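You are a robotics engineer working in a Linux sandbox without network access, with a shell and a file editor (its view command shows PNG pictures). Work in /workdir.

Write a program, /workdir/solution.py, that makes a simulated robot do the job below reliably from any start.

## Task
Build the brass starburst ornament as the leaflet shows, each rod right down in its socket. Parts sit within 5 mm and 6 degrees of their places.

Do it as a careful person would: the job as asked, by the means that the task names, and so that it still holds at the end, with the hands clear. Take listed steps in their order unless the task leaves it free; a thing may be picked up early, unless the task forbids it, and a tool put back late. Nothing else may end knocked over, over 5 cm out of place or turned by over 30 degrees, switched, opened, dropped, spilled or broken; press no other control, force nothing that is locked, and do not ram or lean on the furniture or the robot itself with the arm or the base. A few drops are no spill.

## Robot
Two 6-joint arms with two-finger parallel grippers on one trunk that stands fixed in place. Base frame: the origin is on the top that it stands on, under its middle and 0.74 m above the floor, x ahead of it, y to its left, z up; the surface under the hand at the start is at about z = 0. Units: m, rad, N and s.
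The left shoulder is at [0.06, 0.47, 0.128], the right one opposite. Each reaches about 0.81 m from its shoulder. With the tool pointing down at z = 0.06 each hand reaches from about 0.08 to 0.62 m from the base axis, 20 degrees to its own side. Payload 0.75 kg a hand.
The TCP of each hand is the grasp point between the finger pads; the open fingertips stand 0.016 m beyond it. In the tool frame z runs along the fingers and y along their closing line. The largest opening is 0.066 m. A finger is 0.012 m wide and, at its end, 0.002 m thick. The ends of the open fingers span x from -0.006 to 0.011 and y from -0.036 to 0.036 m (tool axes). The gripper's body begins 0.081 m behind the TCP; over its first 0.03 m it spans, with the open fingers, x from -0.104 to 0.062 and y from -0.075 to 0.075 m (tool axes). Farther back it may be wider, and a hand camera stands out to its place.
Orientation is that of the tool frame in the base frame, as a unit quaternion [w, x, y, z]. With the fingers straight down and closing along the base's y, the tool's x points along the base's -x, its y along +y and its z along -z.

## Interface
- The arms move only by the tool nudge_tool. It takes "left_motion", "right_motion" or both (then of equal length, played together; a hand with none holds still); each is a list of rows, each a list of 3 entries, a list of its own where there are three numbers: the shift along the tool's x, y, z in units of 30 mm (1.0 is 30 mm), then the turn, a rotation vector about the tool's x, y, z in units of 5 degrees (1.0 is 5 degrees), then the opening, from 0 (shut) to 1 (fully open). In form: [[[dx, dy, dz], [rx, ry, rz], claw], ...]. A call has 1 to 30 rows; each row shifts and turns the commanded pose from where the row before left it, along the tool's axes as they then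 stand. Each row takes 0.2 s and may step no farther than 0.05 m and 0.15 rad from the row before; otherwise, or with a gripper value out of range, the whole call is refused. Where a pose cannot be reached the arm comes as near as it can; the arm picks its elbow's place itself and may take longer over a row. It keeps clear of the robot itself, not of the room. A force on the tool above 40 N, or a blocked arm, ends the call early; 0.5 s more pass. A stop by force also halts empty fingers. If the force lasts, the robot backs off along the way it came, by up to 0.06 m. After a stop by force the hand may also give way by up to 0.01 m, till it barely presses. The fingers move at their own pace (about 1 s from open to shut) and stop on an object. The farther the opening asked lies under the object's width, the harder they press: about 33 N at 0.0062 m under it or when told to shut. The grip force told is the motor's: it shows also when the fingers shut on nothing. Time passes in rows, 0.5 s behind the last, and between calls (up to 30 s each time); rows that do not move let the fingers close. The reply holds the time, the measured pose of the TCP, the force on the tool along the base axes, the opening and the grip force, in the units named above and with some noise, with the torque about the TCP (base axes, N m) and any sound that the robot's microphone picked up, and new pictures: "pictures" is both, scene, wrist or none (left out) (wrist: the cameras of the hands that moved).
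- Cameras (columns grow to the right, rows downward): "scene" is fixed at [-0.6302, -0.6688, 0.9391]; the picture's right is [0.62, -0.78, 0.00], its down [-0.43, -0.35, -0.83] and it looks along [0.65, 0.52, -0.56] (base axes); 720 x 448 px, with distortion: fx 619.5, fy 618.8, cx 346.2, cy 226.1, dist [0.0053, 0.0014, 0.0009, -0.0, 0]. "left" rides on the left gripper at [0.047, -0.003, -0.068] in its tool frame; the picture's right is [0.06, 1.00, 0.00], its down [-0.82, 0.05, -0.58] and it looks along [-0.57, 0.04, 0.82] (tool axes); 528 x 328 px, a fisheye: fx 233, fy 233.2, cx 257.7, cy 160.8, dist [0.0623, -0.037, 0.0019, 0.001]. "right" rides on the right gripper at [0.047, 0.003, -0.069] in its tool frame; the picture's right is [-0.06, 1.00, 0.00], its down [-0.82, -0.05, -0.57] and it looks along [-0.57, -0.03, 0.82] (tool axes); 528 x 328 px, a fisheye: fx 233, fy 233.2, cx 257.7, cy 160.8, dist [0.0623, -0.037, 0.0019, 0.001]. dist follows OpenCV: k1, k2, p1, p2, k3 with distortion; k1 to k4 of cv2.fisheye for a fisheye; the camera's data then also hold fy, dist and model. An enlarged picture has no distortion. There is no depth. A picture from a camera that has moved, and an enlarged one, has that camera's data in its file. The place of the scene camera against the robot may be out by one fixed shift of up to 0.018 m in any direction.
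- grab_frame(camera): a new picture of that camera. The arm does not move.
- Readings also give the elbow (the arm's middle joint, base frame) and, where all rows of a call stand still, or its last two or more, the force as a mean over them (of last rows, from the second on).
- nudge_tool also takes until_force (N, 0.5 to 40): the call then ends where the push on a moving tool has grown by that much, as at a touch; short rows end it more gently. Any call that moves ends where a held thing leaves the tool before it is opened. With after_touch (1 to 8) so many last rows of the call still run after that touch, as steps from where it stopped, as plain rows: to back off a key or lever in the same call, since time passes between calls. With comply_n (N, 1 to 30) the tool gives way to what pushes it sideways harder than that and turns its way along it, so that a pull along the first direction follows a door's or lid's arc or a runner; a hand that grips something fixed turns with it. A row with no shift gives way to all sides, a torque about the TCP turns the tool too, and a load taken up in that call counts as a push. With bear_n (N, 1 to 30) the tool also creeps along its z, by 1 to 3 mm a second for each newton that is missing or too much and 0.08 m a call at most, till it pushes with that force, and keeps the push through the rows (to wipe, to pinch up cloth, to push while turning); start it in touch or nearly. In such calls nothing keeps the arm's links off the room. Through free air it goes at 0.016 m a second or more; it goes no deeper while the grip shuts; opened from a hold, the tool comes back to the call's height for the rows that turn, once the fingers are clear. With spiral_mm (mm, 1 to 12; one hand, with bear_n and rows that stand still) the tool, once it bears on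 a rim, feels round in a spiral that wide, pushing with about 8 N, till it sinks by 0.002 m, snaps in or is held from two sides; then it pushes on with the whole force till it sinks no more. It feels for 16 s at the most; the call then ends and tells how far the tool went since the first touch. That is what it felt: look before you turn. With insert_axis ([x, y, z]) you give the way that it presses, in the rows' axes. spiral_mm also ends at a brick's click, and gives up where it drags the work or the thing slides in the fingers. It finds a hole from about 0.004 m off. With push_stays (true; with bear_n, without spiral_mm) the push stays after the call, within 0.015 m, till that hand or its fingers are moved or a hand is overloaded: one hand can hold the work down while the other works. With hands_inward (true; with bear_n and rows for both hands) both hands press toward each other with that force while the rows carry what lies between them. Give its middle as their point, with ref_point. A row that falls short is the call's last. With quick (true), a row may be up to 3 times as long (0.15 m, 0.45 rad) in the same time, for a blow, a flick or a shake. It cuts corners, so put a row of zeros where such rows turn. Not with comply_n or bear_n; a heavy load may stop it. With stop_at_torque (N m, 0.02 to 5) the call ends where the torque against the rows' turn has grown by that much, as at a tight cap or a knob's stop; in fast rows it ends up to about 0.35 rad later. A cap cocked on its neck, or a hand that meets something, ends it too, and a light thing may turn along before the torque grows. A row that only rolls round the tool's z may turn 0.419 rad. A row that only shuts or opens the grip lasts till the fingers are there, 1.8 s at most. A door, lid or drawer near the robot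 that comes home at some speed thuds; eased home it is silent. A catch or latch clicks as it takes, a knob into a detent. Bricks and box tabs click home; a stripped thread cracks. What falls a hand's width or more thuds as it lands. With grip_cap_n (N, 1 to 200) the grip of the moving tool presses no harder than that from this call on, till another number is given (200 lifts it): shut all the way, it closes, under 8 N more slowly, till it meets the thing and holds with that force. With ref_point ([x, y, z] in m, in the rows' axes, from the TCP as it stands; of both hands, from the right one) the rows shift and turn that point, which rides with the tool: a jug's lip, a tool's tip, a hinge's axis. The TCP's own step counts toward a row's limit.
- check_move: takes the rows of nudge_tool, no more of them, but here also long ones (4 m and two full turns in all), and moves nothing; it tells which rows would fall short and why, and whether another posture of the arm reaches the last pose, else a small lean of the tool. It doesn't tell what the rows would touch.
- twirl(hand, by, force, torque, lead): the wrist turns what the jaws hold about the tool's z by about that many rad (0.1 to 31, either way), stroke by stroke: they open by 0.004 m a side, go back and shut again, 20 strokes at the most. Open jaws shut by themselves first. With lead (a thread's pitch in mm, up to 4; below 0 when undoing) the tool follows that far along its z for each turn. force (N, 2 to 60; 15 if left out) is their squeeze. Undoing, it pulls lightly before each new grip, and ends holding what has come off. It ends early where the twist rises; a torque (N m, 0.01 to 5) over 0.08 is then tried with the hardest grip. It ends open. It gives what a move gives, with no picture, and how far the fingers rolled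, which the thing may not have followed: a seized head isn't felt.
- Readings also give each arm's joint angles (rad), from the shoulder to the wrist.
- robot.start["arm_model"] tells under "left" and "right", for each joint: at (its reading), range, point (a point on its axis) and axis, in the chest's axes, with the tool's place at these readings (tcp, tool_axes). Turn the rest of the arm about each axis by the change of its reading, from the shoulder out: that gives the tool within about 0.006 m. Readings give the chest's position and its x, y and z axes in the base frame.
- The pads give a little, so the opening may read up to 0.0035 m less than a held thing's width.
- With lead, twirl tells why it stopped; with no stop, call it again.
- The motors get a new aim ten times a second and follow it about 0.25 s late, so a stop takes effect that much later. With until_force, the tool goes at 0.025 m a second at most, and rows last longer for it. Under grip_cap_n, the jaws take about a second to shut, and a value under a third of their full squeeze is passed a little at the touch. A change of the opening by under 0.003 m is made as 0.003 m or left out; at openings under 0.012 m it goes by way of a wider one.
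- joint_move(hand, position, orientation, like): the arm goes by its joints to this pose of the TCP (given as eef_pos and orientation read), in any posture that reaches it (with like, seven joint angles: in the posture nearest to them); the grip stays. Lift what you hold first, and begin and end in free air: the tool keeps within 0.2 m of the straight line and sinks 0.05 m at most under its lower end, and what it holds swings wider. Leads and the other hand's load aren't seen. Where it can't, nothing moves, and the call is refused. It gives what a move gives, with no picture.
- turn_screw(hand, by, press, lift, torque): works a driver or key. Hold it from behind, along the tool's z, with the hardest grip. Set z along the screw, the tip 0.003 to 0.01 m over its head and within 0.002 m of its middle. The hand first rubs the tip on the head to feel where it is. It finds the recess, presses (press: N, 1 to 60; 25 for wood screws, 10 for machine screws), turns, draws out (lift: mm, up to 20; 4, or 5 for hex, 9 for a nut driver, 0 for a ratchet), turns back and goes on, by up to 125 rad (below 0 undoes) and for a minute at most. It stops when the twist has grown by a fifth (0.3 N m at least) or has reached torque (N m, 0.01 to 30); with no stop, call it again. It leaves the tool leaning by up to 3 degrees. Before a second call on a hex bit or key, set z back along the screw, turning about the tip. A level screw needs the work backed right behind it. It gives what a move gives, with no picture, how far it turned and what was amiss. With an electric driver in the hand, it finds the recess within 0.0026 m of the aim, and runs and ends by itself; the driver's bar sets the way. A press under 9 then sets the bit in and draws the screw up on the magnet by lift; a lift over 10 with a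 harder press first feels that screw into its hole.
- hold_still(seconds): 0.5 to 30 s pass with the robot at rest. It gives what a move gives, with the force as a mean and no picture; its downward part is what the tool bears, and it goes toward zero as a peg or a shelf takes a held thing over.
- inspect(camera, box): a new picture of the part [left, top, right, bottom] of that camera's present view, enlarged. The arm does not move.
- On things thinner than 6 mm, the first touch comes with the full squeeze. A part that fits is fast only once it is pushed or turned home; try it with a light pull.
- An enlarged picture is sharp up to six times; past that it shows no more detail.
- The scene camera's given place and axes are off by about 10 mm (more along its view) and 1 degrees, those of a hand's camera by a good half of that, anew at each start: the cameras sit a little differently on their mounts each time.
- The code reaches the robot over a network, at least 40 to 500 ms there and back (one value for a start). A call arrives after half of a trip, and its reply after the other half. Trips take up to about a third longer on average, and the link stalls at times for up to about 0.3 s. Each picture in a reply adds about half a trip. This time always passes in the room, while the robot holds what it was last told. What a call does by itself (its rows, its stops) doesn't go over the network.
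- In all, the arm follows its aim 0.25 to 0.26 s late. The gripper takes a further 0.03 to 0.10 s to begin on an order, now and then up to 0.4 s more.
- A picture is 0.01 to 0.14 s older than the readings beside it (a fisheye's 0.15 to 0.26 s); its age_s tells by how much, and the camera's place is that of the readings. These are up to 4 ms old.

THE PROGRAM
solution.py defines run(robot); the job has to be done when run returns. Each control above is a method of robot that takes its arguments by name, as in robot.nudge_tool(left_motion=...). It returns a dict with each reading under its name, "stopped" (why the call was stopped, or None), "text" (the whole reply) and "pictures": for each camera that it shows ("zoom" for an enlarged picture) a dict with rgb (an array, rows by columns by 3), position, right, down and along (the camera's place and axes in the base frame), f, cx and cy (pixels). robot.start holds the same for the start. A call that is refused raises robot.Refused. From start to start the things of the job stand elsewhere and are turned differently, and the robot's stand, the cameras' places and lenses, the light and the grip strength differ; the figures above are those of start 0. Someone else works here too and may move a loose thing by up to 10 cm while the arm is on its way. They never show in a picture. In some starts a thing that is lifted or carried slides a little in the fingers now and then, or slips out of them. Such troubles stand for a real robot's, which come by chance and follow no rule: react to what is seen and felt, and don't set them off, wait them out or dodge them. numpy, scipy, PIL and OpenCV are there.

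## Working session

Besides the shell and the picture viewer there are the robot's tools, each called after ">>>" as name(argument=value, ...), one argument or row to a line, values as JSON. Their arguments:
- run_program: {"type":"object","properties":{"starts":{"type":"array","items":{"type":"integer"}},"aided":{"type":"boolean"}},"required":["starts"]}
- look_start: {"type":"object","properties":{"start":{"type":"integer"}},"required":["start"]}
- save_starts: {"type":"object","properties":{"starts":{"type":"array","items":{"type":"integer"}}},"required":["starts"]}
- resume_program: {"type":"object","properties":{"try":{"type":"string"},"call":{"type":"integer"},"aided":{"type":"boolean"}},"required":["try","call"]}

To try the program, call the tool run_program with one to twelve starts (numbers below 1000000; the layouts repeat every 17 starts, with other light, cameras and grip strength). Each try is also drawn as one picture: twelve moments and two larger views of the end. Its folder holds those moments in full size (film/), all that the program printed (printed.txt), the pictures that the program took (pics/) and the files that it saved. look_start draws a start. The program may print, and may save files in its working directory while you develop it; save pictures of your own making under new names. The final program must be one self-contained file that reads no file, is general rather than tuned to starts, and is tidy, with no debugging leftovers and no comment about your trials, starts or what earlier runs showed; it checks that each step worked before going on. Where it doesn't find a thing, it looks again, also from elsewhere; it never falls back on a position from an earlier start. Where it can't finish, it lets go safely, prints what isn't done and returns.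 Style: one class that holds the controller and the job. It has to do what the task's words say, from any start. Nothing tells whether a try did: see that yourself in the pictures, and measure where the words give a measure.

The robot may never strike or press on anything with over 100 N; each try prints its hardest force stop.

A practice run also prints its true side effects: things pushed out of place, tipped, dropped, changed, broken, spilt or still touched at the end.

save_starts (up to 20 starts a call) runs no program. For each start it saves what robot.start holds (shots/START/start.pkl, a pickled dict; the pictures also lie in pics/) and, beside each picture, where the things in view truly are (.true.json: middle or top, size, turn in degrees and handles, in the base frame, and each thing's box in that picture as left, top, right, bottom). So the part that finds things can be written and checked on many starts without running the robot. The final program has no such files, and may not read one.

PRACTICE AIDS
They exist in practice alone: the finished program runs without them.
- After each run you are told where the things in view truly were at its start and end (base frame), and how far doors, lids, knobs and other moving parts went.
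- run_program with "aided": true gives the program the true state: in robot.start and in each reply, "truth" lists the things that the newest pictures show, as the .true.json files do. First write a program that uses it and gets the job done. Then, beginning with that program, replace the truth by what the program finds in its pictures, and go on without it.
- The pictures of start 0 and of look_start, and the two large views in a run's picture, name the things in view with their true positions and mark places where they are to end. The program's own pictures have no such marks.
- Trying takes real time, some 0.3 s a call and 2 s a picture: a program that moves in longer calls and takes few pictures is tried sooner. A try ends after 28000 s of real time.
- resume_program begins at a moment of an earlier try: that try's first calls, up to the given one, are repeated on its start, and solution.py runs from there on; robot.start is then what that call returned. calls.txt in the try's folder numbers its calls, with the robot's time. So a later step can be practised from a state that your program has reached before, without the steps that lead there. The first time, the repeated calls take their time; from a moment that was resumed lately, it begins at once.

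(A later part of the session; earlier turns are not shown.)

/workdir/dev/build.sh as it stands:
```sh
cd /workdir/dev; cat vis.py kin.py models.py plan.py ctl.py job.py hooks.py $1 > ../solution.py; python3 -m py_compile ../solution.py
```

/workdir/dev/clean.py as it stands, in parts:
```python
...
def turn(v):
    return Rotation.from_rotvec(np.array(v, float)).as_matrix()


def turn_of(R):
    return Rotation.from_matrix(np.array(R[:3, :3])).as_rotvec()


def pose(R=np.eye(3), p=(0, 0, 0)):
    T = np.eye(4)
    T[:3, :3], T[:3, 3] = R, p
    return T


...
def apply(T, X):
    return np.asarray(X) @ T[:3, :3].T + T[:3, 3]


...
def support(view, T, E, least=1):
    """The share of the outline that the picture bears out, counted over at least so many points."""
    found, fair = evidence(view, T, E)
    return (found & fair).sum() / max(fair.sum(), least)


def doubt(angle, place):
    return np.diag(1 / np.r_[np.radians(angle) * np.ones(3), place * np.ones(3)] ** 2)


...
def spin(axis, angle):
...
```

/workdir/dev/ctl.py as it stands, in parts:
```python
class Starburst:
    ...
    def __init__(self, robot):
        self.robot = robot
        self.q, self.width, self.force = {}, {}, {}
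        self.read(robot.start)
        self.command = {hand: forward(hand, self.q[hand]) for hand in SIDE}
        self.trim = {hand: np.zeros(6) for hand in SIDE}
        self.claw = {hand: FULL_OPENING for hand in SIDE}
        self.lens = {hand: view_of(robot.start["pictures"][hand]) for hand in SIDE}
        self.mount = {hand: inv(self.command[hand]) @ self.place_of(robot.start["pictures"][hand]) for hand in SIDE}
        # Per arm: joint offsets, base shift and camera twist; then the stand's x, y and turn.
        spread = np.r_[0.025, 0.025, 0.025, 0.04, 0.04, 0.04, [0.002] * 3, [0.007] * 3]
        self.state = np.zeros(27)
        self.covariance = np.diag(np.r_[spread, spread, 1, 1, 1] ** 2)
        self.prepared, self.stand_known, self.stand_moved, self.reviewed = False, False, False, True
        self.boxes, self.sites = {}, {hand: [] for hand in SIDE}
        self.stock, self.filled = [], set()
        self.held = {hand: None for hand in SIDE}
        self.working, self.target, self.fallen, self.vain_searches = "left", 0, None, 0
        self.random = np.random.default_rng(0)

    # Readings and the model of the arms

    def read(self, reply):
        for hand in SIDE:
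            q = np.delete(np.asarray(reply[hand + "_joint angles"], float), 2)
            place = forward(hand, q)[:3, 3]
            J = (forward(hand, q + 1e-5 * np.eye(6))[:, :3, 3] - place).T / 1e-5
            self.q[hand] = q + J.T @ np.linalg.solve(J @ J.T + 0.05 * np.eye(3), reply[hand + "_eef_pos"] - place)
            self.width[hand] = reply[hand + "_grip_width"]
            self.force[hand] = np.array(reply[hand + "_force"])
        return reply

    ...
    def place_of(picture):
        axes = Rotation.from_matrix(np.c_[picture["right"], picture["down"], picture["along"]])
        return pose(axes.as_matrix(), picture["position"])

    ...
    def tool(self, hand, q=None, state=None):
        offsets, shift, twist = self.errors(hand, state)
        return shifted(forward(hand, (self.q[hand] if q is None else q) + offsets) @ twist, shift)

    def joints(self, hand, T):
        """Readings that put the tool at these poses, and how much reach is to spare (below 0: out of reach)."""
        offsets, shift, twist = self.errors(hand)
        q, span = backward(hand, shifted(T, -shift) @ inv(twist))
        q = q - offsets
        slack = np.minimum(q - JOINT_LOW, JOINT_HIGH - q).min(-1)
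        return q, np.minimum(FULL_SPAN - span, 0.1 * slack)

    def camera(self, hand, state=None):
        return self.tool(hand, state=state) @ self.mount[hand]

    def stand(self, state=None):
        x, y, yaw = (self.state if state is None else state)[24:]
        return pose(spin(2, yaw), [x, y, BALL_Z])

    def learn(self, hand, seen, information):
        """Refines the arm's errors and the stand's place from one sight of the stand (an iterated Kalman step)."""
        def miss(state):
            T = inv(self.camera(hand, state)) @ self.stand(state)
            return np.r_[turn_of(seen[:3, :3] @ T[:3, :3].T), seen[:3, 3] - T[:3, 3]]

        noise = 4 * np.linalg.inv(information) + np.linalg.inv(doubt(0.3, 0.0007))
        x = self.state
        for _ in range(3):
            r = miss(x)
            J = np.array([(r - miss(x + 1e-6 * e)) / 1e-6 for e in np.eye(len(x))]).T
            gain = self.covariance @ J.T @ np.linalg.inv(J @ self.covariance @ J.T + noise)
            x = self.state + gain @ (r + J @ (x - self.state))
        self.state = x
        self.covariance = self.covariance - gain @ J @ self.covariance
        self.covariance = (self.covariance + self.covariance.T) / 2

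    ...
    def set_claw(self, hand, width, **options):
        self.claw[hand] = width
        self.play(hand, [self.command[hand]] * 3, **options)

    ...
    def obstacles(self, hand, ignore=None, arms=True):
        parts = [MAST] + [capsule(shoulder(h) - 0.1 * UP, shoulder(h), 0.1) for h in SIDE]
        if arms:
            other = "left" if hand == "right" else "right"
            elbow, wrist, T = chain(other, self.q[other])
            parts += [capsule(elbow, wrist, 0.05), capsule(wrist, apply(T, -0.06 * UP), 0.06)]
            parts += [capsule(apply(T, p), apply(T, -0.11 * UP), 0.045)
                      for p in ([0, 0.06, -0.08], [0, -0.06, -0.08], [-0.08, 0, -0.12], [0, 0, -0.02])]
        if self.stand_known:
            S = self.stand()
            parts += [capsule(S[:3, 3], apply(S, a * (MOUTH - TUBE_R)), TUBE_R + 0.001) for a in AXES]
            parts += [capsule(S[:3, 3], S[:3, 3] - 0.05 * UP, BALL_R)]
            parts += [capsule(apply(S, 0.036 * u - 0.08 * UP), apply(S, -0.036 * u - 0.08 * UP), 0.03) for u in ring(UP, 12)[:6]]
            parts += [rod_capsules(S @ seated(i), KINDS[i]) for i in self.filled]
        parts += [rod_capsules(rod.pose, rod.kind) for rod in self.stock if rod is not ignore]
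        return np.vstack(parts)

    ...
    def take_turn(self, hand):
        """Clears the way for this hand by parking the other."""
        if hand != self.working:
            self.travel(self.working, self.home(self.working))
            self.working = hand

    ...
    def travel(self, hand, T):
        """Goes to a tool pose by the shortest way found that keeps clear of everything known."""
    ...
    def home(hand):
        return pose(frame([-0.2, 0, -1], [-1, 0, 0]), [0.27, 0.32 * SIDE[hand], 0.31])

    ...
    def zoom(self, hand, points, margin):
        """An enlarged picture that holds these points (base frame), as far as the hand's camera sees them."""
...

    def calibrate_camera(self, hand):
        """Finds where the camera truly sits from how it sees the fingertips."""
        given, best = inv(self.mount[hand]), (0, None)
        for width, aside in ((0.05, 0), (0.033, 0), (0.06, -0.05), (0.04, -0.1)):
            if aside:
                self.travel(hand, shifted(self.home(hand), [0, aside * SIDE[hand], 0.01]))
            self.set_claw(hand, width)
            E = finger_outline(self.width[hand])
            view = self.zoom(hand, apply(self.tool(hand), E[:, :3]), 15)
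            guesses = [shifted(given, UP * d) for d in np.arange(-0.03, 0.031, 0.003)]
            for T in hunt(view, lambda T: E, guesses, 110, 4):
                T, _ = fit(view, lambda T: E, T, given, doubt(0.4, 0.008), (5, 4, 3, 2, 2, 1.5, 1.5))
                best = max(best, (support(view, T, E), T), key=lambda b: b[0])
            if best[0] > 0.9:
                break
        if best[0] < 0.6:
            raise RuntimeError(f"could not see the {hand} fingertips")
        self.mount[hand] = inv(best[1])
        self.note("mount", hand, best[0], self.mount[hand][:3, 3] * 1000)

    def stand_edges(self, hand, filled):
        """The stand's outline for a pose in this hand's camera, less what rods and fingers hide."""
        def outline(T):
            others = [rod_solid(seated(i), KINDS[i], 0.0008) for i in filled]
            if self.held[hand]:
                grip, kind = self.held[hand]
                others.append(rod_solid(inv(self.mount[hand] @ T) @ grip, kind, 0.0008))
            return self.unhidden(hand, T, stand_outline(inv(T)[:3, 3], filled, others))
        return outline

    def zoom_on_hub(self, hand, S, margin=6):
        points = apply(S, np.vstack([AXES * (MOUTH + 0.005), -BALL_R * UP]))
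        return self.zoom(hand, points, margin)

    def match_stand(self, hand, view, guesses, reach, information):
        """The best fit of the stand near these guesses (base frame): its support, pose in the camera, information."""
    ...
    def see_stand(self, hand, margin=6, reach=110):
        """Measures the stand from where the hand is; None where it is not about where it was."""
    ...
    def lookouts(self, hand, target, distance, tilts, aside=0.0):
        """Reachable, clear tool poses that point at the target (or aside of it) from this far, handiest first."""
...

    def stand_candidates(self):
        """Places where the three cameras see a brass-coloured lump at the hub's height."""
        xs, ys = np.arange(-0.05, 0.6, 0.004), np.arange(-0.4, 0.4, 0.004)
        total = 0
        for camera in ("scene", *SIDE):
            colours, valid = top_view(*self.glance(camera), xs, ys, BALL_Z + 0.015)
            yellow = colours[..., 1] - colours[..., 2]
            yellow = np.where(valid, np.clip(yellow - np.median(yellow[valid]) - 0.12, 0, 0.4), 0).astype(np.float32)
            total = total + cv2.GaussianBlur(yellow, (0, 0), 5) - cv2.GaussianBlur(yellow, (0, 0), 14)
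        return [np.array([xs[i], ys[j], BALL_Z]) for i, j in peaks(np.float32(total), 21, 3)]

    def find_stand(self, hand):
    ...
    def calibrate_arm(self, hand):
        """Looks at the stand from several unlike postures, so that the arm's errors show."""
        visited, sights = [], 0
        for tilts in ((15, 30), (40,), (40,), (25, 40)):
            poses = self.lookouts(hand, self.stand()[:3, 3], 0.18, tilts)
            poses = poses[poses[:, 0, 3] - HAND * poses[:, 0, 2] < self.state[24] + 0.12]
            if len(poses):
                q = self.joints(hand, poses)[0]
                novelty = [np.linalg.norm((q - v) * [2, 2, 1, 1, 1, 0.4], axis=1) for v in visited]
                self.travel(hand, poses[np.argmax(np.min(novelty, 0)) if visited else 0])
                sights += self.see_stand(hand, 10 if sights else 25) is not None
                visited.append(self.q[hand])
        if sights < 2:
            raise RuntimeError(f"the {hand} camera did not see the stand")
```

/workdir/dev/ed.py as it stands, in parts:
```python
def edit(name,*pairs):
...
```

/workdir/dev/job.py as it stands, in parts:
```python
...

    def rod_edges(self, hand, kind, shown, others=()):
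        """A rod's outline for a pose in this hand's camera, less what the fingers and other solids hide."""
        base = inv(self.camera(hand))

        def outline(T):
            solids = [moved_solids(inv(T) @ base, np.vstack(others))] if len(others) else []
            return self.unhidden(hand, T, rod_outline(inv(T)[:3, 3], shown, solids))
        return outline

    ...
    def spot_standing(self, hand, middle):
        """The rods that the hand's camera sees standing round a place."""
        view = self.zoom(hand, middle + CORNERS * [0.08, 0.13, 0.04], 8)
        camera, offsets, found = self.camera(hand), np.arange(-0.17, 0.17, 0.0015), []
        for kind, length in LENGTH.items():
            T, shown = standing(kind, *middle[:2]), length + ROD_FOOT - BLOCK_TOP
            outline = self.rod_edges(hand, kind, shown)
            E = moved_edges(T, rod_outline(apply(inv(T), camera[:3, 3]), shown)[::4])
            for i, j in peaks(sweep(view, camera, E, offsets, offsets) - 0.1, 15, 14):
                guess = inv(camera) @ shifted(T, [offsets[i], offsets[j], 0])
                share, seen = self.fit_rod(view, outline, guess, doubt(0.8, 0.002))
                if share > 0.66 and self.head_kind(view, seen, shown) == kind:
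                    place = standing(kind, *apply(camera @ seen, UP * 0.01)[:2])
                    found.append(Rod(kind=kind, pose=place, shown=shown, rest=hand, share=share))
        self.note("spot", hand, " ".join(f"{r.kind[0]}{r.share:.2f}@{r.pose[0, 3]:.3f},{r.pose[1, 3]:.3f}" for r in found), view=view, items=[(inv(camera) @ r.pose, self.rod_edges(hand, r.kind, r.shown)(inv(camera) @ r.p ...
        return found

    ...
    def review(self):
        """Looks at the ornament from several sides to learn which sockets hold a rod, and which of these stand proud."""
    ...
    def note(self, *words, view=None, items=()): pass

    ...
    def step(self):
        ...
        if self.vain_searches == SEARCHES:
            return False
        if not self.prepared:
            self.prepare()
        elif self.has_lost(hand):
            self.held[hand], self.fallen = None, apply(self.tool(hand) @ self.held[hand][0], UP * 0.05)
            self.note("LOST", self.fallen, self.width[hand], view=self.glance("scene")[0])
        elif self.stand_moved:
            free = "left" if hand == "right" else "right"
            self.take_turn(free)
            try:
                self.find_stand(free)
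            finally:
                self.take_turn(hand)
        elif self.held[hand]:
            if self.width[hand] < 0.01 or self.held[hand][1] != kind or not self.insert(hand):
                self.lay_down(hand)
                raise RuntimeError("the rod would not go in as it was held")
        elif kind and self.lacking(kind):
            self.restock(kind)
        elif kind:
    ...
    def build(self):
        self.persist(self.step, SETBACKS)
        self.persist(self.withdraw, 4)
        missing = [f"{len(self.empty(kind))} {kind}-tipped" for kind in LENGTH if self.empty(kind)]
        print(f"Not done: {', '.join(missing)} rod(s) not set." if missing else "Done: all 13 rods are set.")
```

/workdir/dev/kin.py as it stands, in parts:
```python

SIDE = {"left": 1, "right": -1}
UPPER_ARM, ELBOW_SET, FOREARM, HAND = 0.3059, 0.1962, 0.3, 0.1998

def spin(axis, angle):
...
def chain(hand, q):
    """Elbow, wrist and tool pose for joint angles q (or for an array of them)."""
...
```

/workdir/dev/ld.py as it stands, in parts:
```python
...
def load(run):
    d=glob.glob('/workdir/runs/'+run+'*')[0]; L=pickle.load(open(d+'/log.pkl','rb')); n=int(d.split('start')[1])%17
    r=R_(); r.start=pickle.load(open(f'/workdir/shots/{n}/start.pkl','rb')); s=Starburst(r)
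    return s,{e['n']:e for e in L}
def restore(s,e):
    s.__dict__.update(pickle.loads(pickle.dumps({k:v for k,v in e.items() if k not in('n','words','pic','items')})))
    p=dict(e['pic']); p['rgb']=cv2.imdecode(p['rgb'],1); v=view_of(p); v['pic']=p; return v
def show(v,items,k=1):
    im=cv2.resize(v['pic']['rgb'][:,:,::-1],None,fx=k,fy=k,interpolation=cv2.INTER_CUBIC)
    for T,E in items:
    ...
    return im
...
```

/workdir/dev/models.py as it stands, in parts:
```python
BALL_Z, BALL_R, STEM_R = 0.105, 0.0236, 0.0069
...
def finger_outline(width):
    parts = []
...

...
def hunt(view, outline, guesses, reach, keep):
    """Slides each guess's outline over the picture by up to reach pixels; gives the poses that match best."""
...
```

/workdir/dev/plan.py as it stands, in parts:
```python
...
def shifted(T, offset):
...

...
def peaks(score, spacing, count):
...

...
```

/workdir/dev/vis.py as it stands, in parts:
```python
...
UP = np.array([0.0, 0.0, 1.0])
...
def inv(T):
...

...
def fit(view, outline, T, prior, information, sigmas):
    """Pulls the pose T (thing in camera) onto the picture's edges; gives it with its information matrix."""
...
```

View /workdir/dev/v.png

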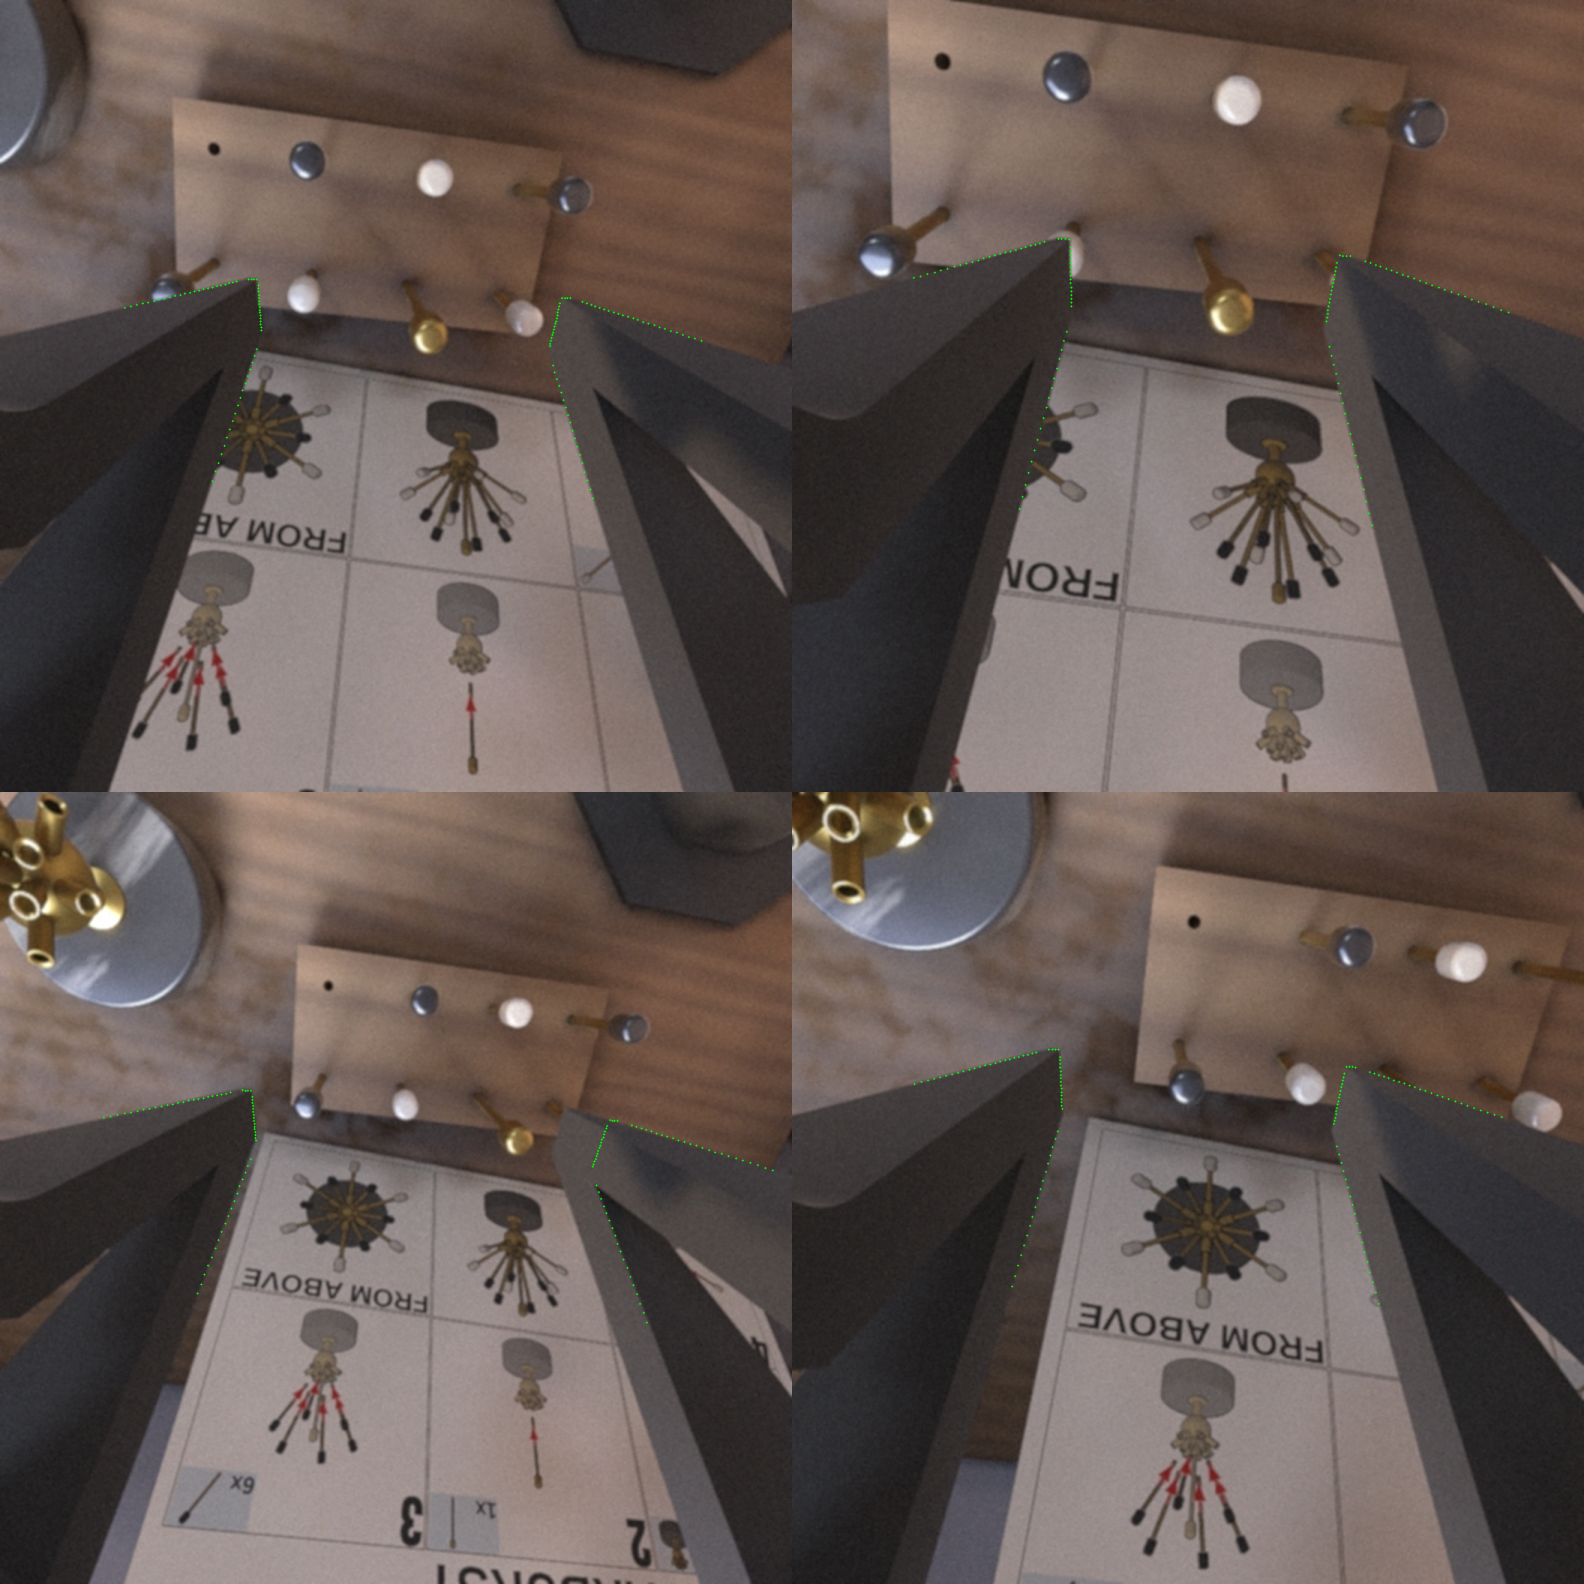

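```bash
cd /workdir/dev; cat > inn.py <<'EOF'
exec(open('ld.py').read())
for run in sys.argv[1:]:
    s,L=load(run); out=[]
    for n,e in L.items():
        w=e['words']
        if w[0]!='stand' or w[2]<0.5: continue
        view=restore(s,e); hand=w[1]; seen=e['items'][0]
        _,H=fit(view,s.stand_edges(hand,s.filled),seen,seen,doubt(1,.003),(1.5,))
        def miss(state):
            T = inv(s.camera(hand, state)) @ s.stand(state)
            return np.r_[turn_of(seen[:3, :3] @ T[:3, :3].T), seen[:3, 3] - T[:3, 3]]
        noise = 4 * np.linalg.inv(H) + np.linalg.inv(doubt(0.3, 0.0007))
        x=s.state; r=miss(x); J = np.array([(r - miss(x + 1e-6 * e)) / 1e-6 for e in np.eye(len(x))]).T
        C=s.covariance.copy(); d1=r@np.linalg.solve(J@C@J.T+noise,r)
        C[24:,24:]+=np.diag([.05,.05,.3])**2; d2=r@np.linalg.solve(J@C@J.T+noise,r)
        out.append((round(d1),round(d1-d2),round(np.linalg.norm(w[3][:2]),1)))
    print(run,len(out)); print(' first',[tuple(map(float,o)) for o in out[:9]]); a=np.array(out[9:]).reshape(-1,3)
    if len(a): print(' later: median',np.median(a,0),'max',a.max(0), 'top', np.sort(a[:,1])[-5:])
EOF
python3 inn.py 018_start22 018_start32 018_start18 018_start33 018_start27 018_start19 019_start11 019_start0 019_start9 019_start12
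```

```text
018_start22 56
 first [(1.0, 1.0, 1.0), (2.0, 1.0, 5.6), (7.0, 3.0, 2.5), (9.0, 2.0, 1.2), (1.0, 0.0, 2.2), (3.0, 2.0, 2.0), (2.0, 0.0, 0.4), (6.0, 5.0, 2.8), (4.0, 1.0, 0.6)]
 later: median [2.  1.  0.6] max [8.  7.  2.3] top [3. 3. 4. 5. 7.]
018_start32 44
 first [(0.0, 0.0, 0.2), (13.0, 8.0, 9.0), (2.0, 0.0, 0.8), (13.0, 7.0, 1.9), (2.0, 1.0, 18.3), (6.0, 4.0, 3.9), (4.0, 2.0, 1.7), (10.0, 7.0, 2.3), (9.0, 2.0, 0.6)]
 later: median [4.  1.  0.8] max [18.   5.   1.3] top [3. 3. 3. 4. 5.]
018_start18 54
 first [(1.0, 0.0, 0.9), (3.0, 2.0, 5.2), (4.0, 0.0, 0.6), (5.0, 4.0, 2.0), (9.0, 6.0, 18.8), (17.0, 11.0, 7.2), (2.0, 1.0, 0.6), (1.0, 0.0, 0.6), (5.0, 4.0, 1.5)]
 later: median [4. 2. 1.] max [14.   7.   2.1] top [5. 5. 5. 7. 7.]
018_start33 63
 first [(0.0, 0.0, 0.3), (3.0, 2.0, 4.7), (10.0, 6.0, 1.5), (3.0, 1.0, 0.9), (6.0, 2.0, 9.7), (7.0, 4.0, 5.5), (8.0, 7.0, 2.6), (1.0, 1.0, 0.6), (3.0, 1.0, 0.8)]
 later: median [3.  1.  0.7] max [10.   7.   2.3] top [4. 5. 7. 7. 7.]
018_start27 45
 first [(0.0, 0.0, 0.3), (10.0, 8.0, 2.8), (7.0, 0.0, 0.3), (2.0, 1.0, 0.7), (2.0, 0.0, 14.6), (13.0, 11.0, 6.4), (2.0, 1.0, 0.5), (5.0, 4.0, 1.9), (5.0, 4.0, 1.5)]
 later: median [4.  1.  0.9] max [11.   7.   2.4] top [4. 4. 5. 6. 7.]
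018_start19 44
 first [(0.0, 0.0, 0.5), (3.0, 2.0, 2.7), (4.0, 3.0, 1.6), (5.0, 3.0, 1.9), (2.0, 1.0, 15.4), (7.0, 5.0, 4.6), (2.0, 2.0, 1.3), (8.0, 5.0, 1.4), (7.0, 3.0, 1.3)]
 later: median [3.  1.  0.8] max [14.   8.   2.4] top [3. 3. 4. 4. 8.]
019_start11 67
 first [(4.0, 2.0, 5.3), (3.0, 3.0, 4.4), (8.0, 5.0, 2.7), (1.0, 0.0, 0.3), (1.0, 1.0, 0.8), (3.0, 2.0, 1.1), (6.0, 2.0, 1.1), (11.0, 6.0, 6.6), (3.0, 2.0, 1.2)]
 later: median [3.  1.  0.8] max [21.   7.   2.6] top [3. 4. 6. 7. 7.]
019_start0 56
 first [(0.0, 0.0, 0.4), (7.0, 5.0, 8.7), (6.0, 4.0, 2.9), (16.0, 4.0, 1.1), (3.0, 2.0, 11.8), (11.0, 8.0, 5.1), (2.0, 2.0, 1.0), (6.0, 4.0, 1.6), (4.0, 2.0, 1.0)]
 later: median [4.  2.  1.1] max [23.  19.   3.4] top [ 6.  7. 10. 12. 19.]
019_start9 58
 first [(2.0, 2.0, 1.9), (16.0, 9.0, 5.6), (2.0, 1.0, 0.8), (18.0, 4.0, 0.6), (3.0, 2.0, 4.1), (2.0, 2.0, 3.9), (4.0, 2.0, 1.8), (3.0, 2.0, 2.4), (12.0, 1.0, 0.6)]
 later: median [6.  2.  1.2] max [22. 13.  3.] top [ 5.  8. 10. 10. 13.]
019_start12 76
 first [(4.0, 3.0, 2.3), (7.0, 4.0, 8.0), (3.0, 2.0, 2.0), (11.0, 4.0, 1.1), (2.0, 0.0, 16.0), (4.0, 3.0, 3.6), (7.0, 2.0, 1.4), (3.0, 2.0, 0.8), (3.0, 3.0, 1.4)]
 later: median [4.  2.  0.9] max [15.  10.   2.9] top [ 5.  5.  9.  9. 10.]
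```

```bash
cd /workdir/dev; cat ed.py; cp ctl.py old/ctl_019.py; cp job.py old/job_019.py; python3 - <<'EOF'
from ed import edit
edit('ctl.py',
('''        self.mount = {hand: inv(self.command[hand]) @ self.place_of(robot.start["pictures"][hand]) for hand in SIDE}
        # Per arm''', '''    # Readings and the model''', '''        self.given_mount = {hand: inv(self.command[hand]) @ self.place_of(robot.start["pictures"][hand])
                            for hand in SIDE}
        self.prepared, self.reviewed, self.filled = False, True, set()
        self.held = {hand: None for hand in SIDE}
        self.working, self.target, self.fallen, self.vain_searches = "left", 0, None, 0
        self.random = np.random.default_rng(0)
        self.forget()

    def forget(self):
        """Drops all that has been measured."""
        self.mount = dict(self.given_mount)
        # Per arm: joint offsets, base shift and camera twist; then the stand's x, y and turn.
        spread = np.r_[0.025, 0.025, 0.025, 0.04, 0.04, 0.04, [0.002] * 3, [0.007] * 3]
        self.state = np.zeros(27)
        self.covariance = np.diag(np.r_[spread, spread, 1, 1, 1] ** 2)
        self.stand_known, self.stand_moved = False, False
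        self.boxes, self.sites, self.stock = {}, {hand: [] for hand in SIDE}, []

'''),
('''    def learn(self, hand''', '''    def learn(self, hand''','''    def doubt_stand(self):
        """Makes the next sight alone decide where the stand is."""
        self.covariance[24:], self.covariance[:, 24:] = 0, 0
        self.covariance[24:, 24:] = np.diag([0.05, 0.05, 0.3]) ** 2

'''),
('''        for _ in range(3):
            r = miss(x)
            J = np.array([(r - miss(x + 1e-6 * e)) / 1e-6 for e in np.eye(len(x))]).T
''','''        for i in range(3):
            r = miss(x)
            J = np.array([(r - miss(x + 1e-6 * e)) / 1e-6 for e in np.eye(len(x))]).T
            # What the arm's errors cannot account for is taken as a move of the stand.
            if not i and r @ np.linalg.solve(J @ self.covariance @ J.T + noise, r) > 40:
                self.note("JUMP", r * 1000)
                self.doubt_stand()
'''),
('''    def calibrate_camera(self, hand):''','''    def stand_edges(self''','''    def calibrate_camera(self, hand):
        """Finds where the camera truly sits from how it sees the fingertips, at several openings and backgrounds."""
        given, sights, fits = inv(self.mount[hand]), [], []
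        guesses = [shifted(given, UP * d) for d in np.arange(-0.03, 0.031, 0.003)]
        for width, aside in ((0.05, 0), (0.025, 0), (0.06, -0.05), (0.035, -0.1)):
            if aside:
                self.travel(hand, shifted(self.home(hand), [0, aside * SIDE[hand], 0.01]))
            self.set_claw(hand, width)
            E = finger_outline(self.width[hand])
            view = self.zoom(hand, apply(self.tool(hand), E[:, :3]), 15)
            sights.append((view, E))
            fits += [fit(view, lambda T: E, T, given, doubt(0.4, 0.008), (5, 4, 3, 2, 2, 1.5, 1.5))[0]
                     for T in hunt(view, lambda T: E, guesses, 110, 6)]

        def agreement(T):
            return np.mean([support(view, T, E) for view, E in sights])

        best, prior, information = max(fits, key=agreement), given, doubt(0.4, 0.008)
        for view, E in sights:
            prior, information = fit(view, lambda T: E, best, prior, information, (1.5, 1.5))
        self.note("mount", hand, agreement(best), agreement(prior), inv(best)[:3, 3] * 1000, inv(prior)[:3, 3] * 1000, sorted({round(float(agreement(T)), 1) for T in fits}))
        if agreement(prior) < 0.5:
            raise RuntimeError(f"could not see the {hand} fingertips")
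        self.mount[hand] = inv(prior)

'''),
('''        return [np.array([xs[i], ys[j], BALL_Z]) for i, j in peaks(np.float32(total), 21, 3)]
''', None, '''        places = [np.array([xs[i], ys[j], BALL_Z]) for i, j in peaks(np.float32(total), 21, 3)]
        return sorted(places, key=lambda place: self.stand_known and np.linalg.norm(place - near) > 0.14)

    def find_stand(self, hand):
        """Searches the table for the stand and measures it afresh."""
        turns, before = self.state[26] + np.radians(np.arange(-27, 28, 6)), self.stand()[:3, 3]
        for tilts in ((0, 15, 30), (30,)):
            for place in self.stand_candidates(before):
                self.note("candidate", place)
                self.state[24:26] = place[:2]
                self.take_turn(hand)
                for T in self.lookouts(hand, place, 0.25 if self.filled else 0.2, tilts)[:1]:
                    self.travel(hand, T)
                    view = self.zoom_on_hub(hand, pose(p=place), 30)
                    eye = self.camera(hand)[:3, 3]
                    guesses = [pose(spin(2, a), place + k * (place - eye)) for k in (-0.04, 0.04) for a in turns]
                    score, T, H = self.match_stand(hand, view, guesses, 170, doubt(4, 0.015))
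                    self.note("first", score, view=view, items=[(T, self.stand_edges(hand, self.filled)(T))])
                    if score > 0.55:
                        S = self.camera(hand) @ T
                        self.state[24:] = S[0, 3], S[1, 3], np.arctan2(S[1, 0], S[0, 0])
                        self.doubt_stand()
                        self.learn(hand, T, H)
                        self.stand_known, self.stand_moved = True, False
                        return
        self.state[24:26] = before[:2]
        raise RuntimeError("could not find the stand")

    def calibrate_arm(self, hand):
        """Looks at the stand from several unlike postures, so that the arm's errors show."""
        visited = []
        for tilts in ((15, 30), (40,), (40,), (25, 40), (25, 40), (15, 30)):
            poses = self.lookouts(hand, self.stand()[:3, 3], 0.18, tilts)
            poses = poses[poses[:, 0, 3] - HAND * poses[:, 0, 2] < self.state[24] + 0.12]
            if len(poses) and len(visited) < 4:
                q = self.joints(hand, poses)[0]
                novelty = [np.linalg.norm((q - v) * [2, 2, 1, 1, 1, 0.4], axis=1) for v in visited]
                self.travel(hand, poses[np.argmax(np.min(novelty, 0)) if visited else 0])
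                if self.see_stand(hand, 10 if visited else 25) is None:
                    self.find_stand(hand)
                visited.append(self.q[hand])
'''),
('''    def stand_candidates(self):
        """Places where the three cameras see a brass-coloured lump at the hub's height."""''','''    def stand_candidates(self, near):
        """Places where the cameras see a brass-coloured lump at the hub's height, those near a known place first."""'''))
EOF
grep -n "stand_known" *.py | grep -v "^clean\|^base"
```

```text
def edit(name,*pairs):
    s=open(name).read()
    for p in pairs:
        if len(p)==2:
            assert p[0] in s,p[0]; s=s.replace(p[0],p[1])
        else:
            i=s.index(p[0]); j=s.index(p[1],i) if p[1] else len(s); s=s[:i]+p[2]+s[j:]
    open(name,'w').write(s)
ctl.py:32:        self.stand_known, self.stand_moved = False, False
ctl.py:173:        if self.stand_known:
ctl.py:385:        return sorted(places, key=lambda place: self.stand_known and np.linalg.norm(place - near) > 0.14)
ctl.py:407:                        self.stand_known, self.stand_moved = True, False
e1.py:9:('''        self.stand_known = False
e1.py:14:''','''        self.prepared = self.stand_known = self.stand_moved = self.reviewed = False
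e1.py:66:        self.stand_known = False
e1.py:84:                        self.stand_known, self.stand_moved = True, False
hooks.py:33:        return pickle.loads(pickle.dumps({k: v for k, v in self.__dict__.items() if k in ('q', 'width', 'force', 'command', 'trim', 'claw', 'mount', 'state', 'covariance', 'stand_known', 'boxes', 'stock', 'held', 'filled', 'sites', 'working', 'target', 'fallen', 'prepared', 'reviewed', 'stand_moved', 'vain_searches')}))
plantest.py:12:        if 'stand' in t['name']: s.state[24:]=m[0],m[1],np.radians(t['yaw']); s.stand_known=True
```

```bash
cd /workdir/dev; python3 - <<'EOF'
from ed import edit
edit('ctl.py',
('''((15, 30), (40,), (40,), (25, 40), (25, 40), (15, 30)):''','''((15, 30), (40,), (40,), (25, 40)):'''),
('''if len(poses) and len(visited) < 4:''','''if len(poses):'''),
('''for tilts in ((0, 15, 30), (30,)):''','''for tilts in ((0, 15, 30), (30, 45)):'''))
edit('job.py',
('''        for hand in SIDE:
            T = self.home(hand)
            x, y, z, w''','''        if self.stand_known:
            self.travel(self.working, self.home(self.working))
        self.forget()
        for hand in SIDE:
            T = self.home(hand)
            x, y, z, w'''),
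('''        for hand in SIDE:
            self.calibrate_camera(hand)
        self.working = "left"
        self.find_stand("left")
''','''        for hand in SIDE:
            self.calibrate_camera(hand)
        self.find_stand("left")
'''),
('''            free = "left" if hand == "right" else "right"
            self.take_turn(free)
            try:
                self.find_stand(free)
            finally:''','''            try:
                self.find_stand(OTHER[hand])
                if self.filled:
                    self.review()
            finally:'''),
('''self.rod_edges(hand, kind, shown, others''','''self.rod_edges(hand, kind, shown, others''') if False else ('def rod_edges(self, hand, kind, shown, others=()):','def rod_edges(self, hand, shown, others=()):'))
import re
s=open('job.py').read()
print(re.findall(r'self\.rod_edges\([^)]*\)',s))
s=re.sub(r'self\.rod_edges\(hand, (?:rod\.|r\.)?kind, ','self.rod_edges(hand, ',s)
open('job.py','w').write(s)
edit('ctl.py',('''            other = "left" if hand == "right" else "right"
            elbow, wrist, T = chain(other, self.q[other])''','''            elbow, wrist, T = chain(OTHER[hand], self.q[OTHER[hand]])'''))
edit('kin.py',('''SIDE = {"left": 1, "right": -1}
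''','''SIDE = {"left": 1, "right": -1}
OTHER = {"left": "right", "right": "left"}
'''))
EOF
grep -n "rod_edges" job.py | cut -c1-150; grep -n "def take_turn" -A6 ctl.py
```

```text
['self.rod_edges(hand, kind, shown)', 'self.rod_edges(hand, r.kind, r.shown)', 'self.rod_edges(hand, kind, LENGTH[kind], solids)', 'self.rod_edges(hand, kind, LENGTH[kind] + SEAT - MOUTH)', 'self.rod_edges(hand, rod.kind, rod.shown)', 'self.rod_edges(hand, kind, length)', 'self.rod_edges(hand, kind, LENGTH[kind])']
32:    def rod_edges(self, hand, shown, others=()):
69:            outline = self.rod_edges(hand, shown)
77:        self.note("spot", hand, " ".join(f"{r.kind[0]}{r.share:.2f}@{r.pose[0, 3]:.3f},{r.pose[1, 3]:.3f}" for r in found), view=view, items=[(inv(
126:                return [Sight(view=view, camera=camera, outline=self.rod_edges(hand, LENGTH[kind], solids),
171:        whole = self.rod_edges(hand, LENGTH[kind] + SEAT - MOUTH)
323:                outline, camera = self.rod_edges(hand, rod.shown), self.camera(hand)
361:        whole, fits = self.rod_edges(hand, length), [(-1, before)]
385:        whole = self.rod_edges(hand, LENGTH[kind])
196:    def take_turn(self, hand):
197-        """Clears the way for this hand by parking the other."""
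198-        if hand != self.working:
199-            self.travel(self.working, self.home(self.working))
200-            self.working = hand
201-
202-    def load(self, hand):
```

```bash
cd /workdir/dev; python3 - <<'EOF'
from ed import edit
edit('ctl.py',
('''        for width, aside in ((0.05, 0), (0.025, 0), (0.06, -0.05), (0.035, -0.1)):
            if aside:
                self.travel(hand, shifted(self.home(hand), [0, aside * SIDE[hand], 0.01]))
''','''        for width, inward in ((0.06, 0.05), (0.035, 0.1), (0.025, 0.03), (0.05, 0)):
            self.travel(hand, shifted(self.home(hand), [0, -inward * SIDE[hand], 0]))
'''))
EOF
ls ../runs/019_start11 | grep -v "^o[0-9]"; cat exp6.py; cat sm.py; cat > exp7.py <<'EOF'
def experiment(s):
    step, done = s.step, set()
    rng = np.random.default_rng(int(abs(s.robot.start['left_eef_pos'][0]) * 1e6))
    def shift(size):
        a = rng.uniform(0, 2 * np.pi); return size * np.array([np.cos(a), np.sin(a)])
    def meddling():
        n, held = len(s.filled), s.held[s.working] is not None
        for key, when, size in (('a', n == 0 and held, 0.07), ('b', n == 4 and held, 0.015), ('c', n == 9 and held, 0.05)):
            if s.prepared and when and key not in done:
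                done.add(key); d = shift(size); s.state[24:26] += d; s.note('MEDDLE stand', d * 1000)
        if s.prepared and n == 2 and not held and 'd' not in done:
            done.add('d')
            for hand in SIDE:
                d = shift(0.06); s.note('MEDDLE block', hand, d * 1000)
                for rod in s.stock:
                    if rod.rest == hand: rod.pose = shifted(rod.pose, np.r_[d, 0])
        return step()
    s.step = meddling
    s.build()
EOF
sh build.sh exp7.py
```

```text
calls.txt
film
film.png
log.pkl
moves.pkl
notes.txt
pics
printed.txt
solution.py
def experiment(s):
    """Even starts: one drop in every second carry.  Odd starts: wrong beliefs about the stand and blocks."""
    seed = int(abs(s.robot.start['left_eef_pos'][0]) * 1e4) + int(s.robot.start['pictures']['scene']['rgb'][::50, ::50].sum())
    rng = np.random.default_rng(seed)
    drops = {int(rng.integers(0, 3)), int(rng.integers(3, 7)), int(rng.integers(7, 10)), int(rng.integers(10, 13))}
    follow, total = s.follow, [0]
    def dropping(hand, path, *a, **o):
        n = len(s.filled)
        if s.held[hand] and n in drops and sys._getframe(1).f_code.co_name == 'travel' and len(path) > 5:
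            drops.discard(n); k = int(rng.integers(1, len(path) - 2))
            follow(hand, path[:k]); s.note('DROP', n, s.tool(hand)[:3, 3])
            s.claw[hand] = 0.022; follow(hand, path[k:k + 3]); s.set_claw(hand, 0.0)
            raise RuntimeError('dropped')
        return follow(hand, path, *a, **o)
    s.follow = dropping
    s.build()
import sys,glob,re,numpy as np
np.set_printoptions(precision=2,suppress=True,linewidth=220)
num=lambda s:[float(x) for x in re.findall(r'-?\d+\.?\d*(?:e-?\d+)?',s)]
for d in sorted(sum([glob.glob('/workdir/runs/'+a+'*') for a in sys.argv[1:]],[])):
    L=open(d+'/notes.txt').read().split('\n'); print('==',d.split('/')[-1])
    def rows(key): return [num(l.split(key,1)[1]) for l in L if re.match(r'\d+ +(#\d+ +)?'+key+' ',l)]
    o=''
    for key in ('pick','held','confirm','stand'):
        c=[r[0] for r in rows(key)]
        if c: o+=f' {key} n{len(c)} min{min(c):.2f} med{np.median(c):.2f};'
    print(o, 'inserts',len(rows('INSERT')),'feeds',sum(' feed True' in l for l in L),'/',sum(' feed ' in l for l in L))
    ends=[num(L[i-1].split('tip')[1]) for i,l in enumerate(L) if ' feed True' in l]
    rel=[num(L[i+1].split('socket')[1]) for i,l in enumerate(L) if ' feed True' in l and 'socket' in L[i+1]]
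    if ends: print(' end z',[round(e[2],1) for e in ends],'F',[round(e[3]) for e in ends],'off max',max(r[0] for r in rows('off')))
    if rel: print(' release min score',min(min(r[1:3]) for r in rel),'lift',[round(r[3]) for r in rel])
    for l in L:
        if re.search('TROUBLE|STOPPED|SOUND|LOST|Error|REVIEW|LAY|DROP',l): print(' ',l[:200])
    print(' ',[l.split()[4][:4] for l in L if 'leaflet' in l][:1],[''.join(x[0] for x in sorted(eval(l[l.index('['):]))) for l in L if ' stock ' in l])
```

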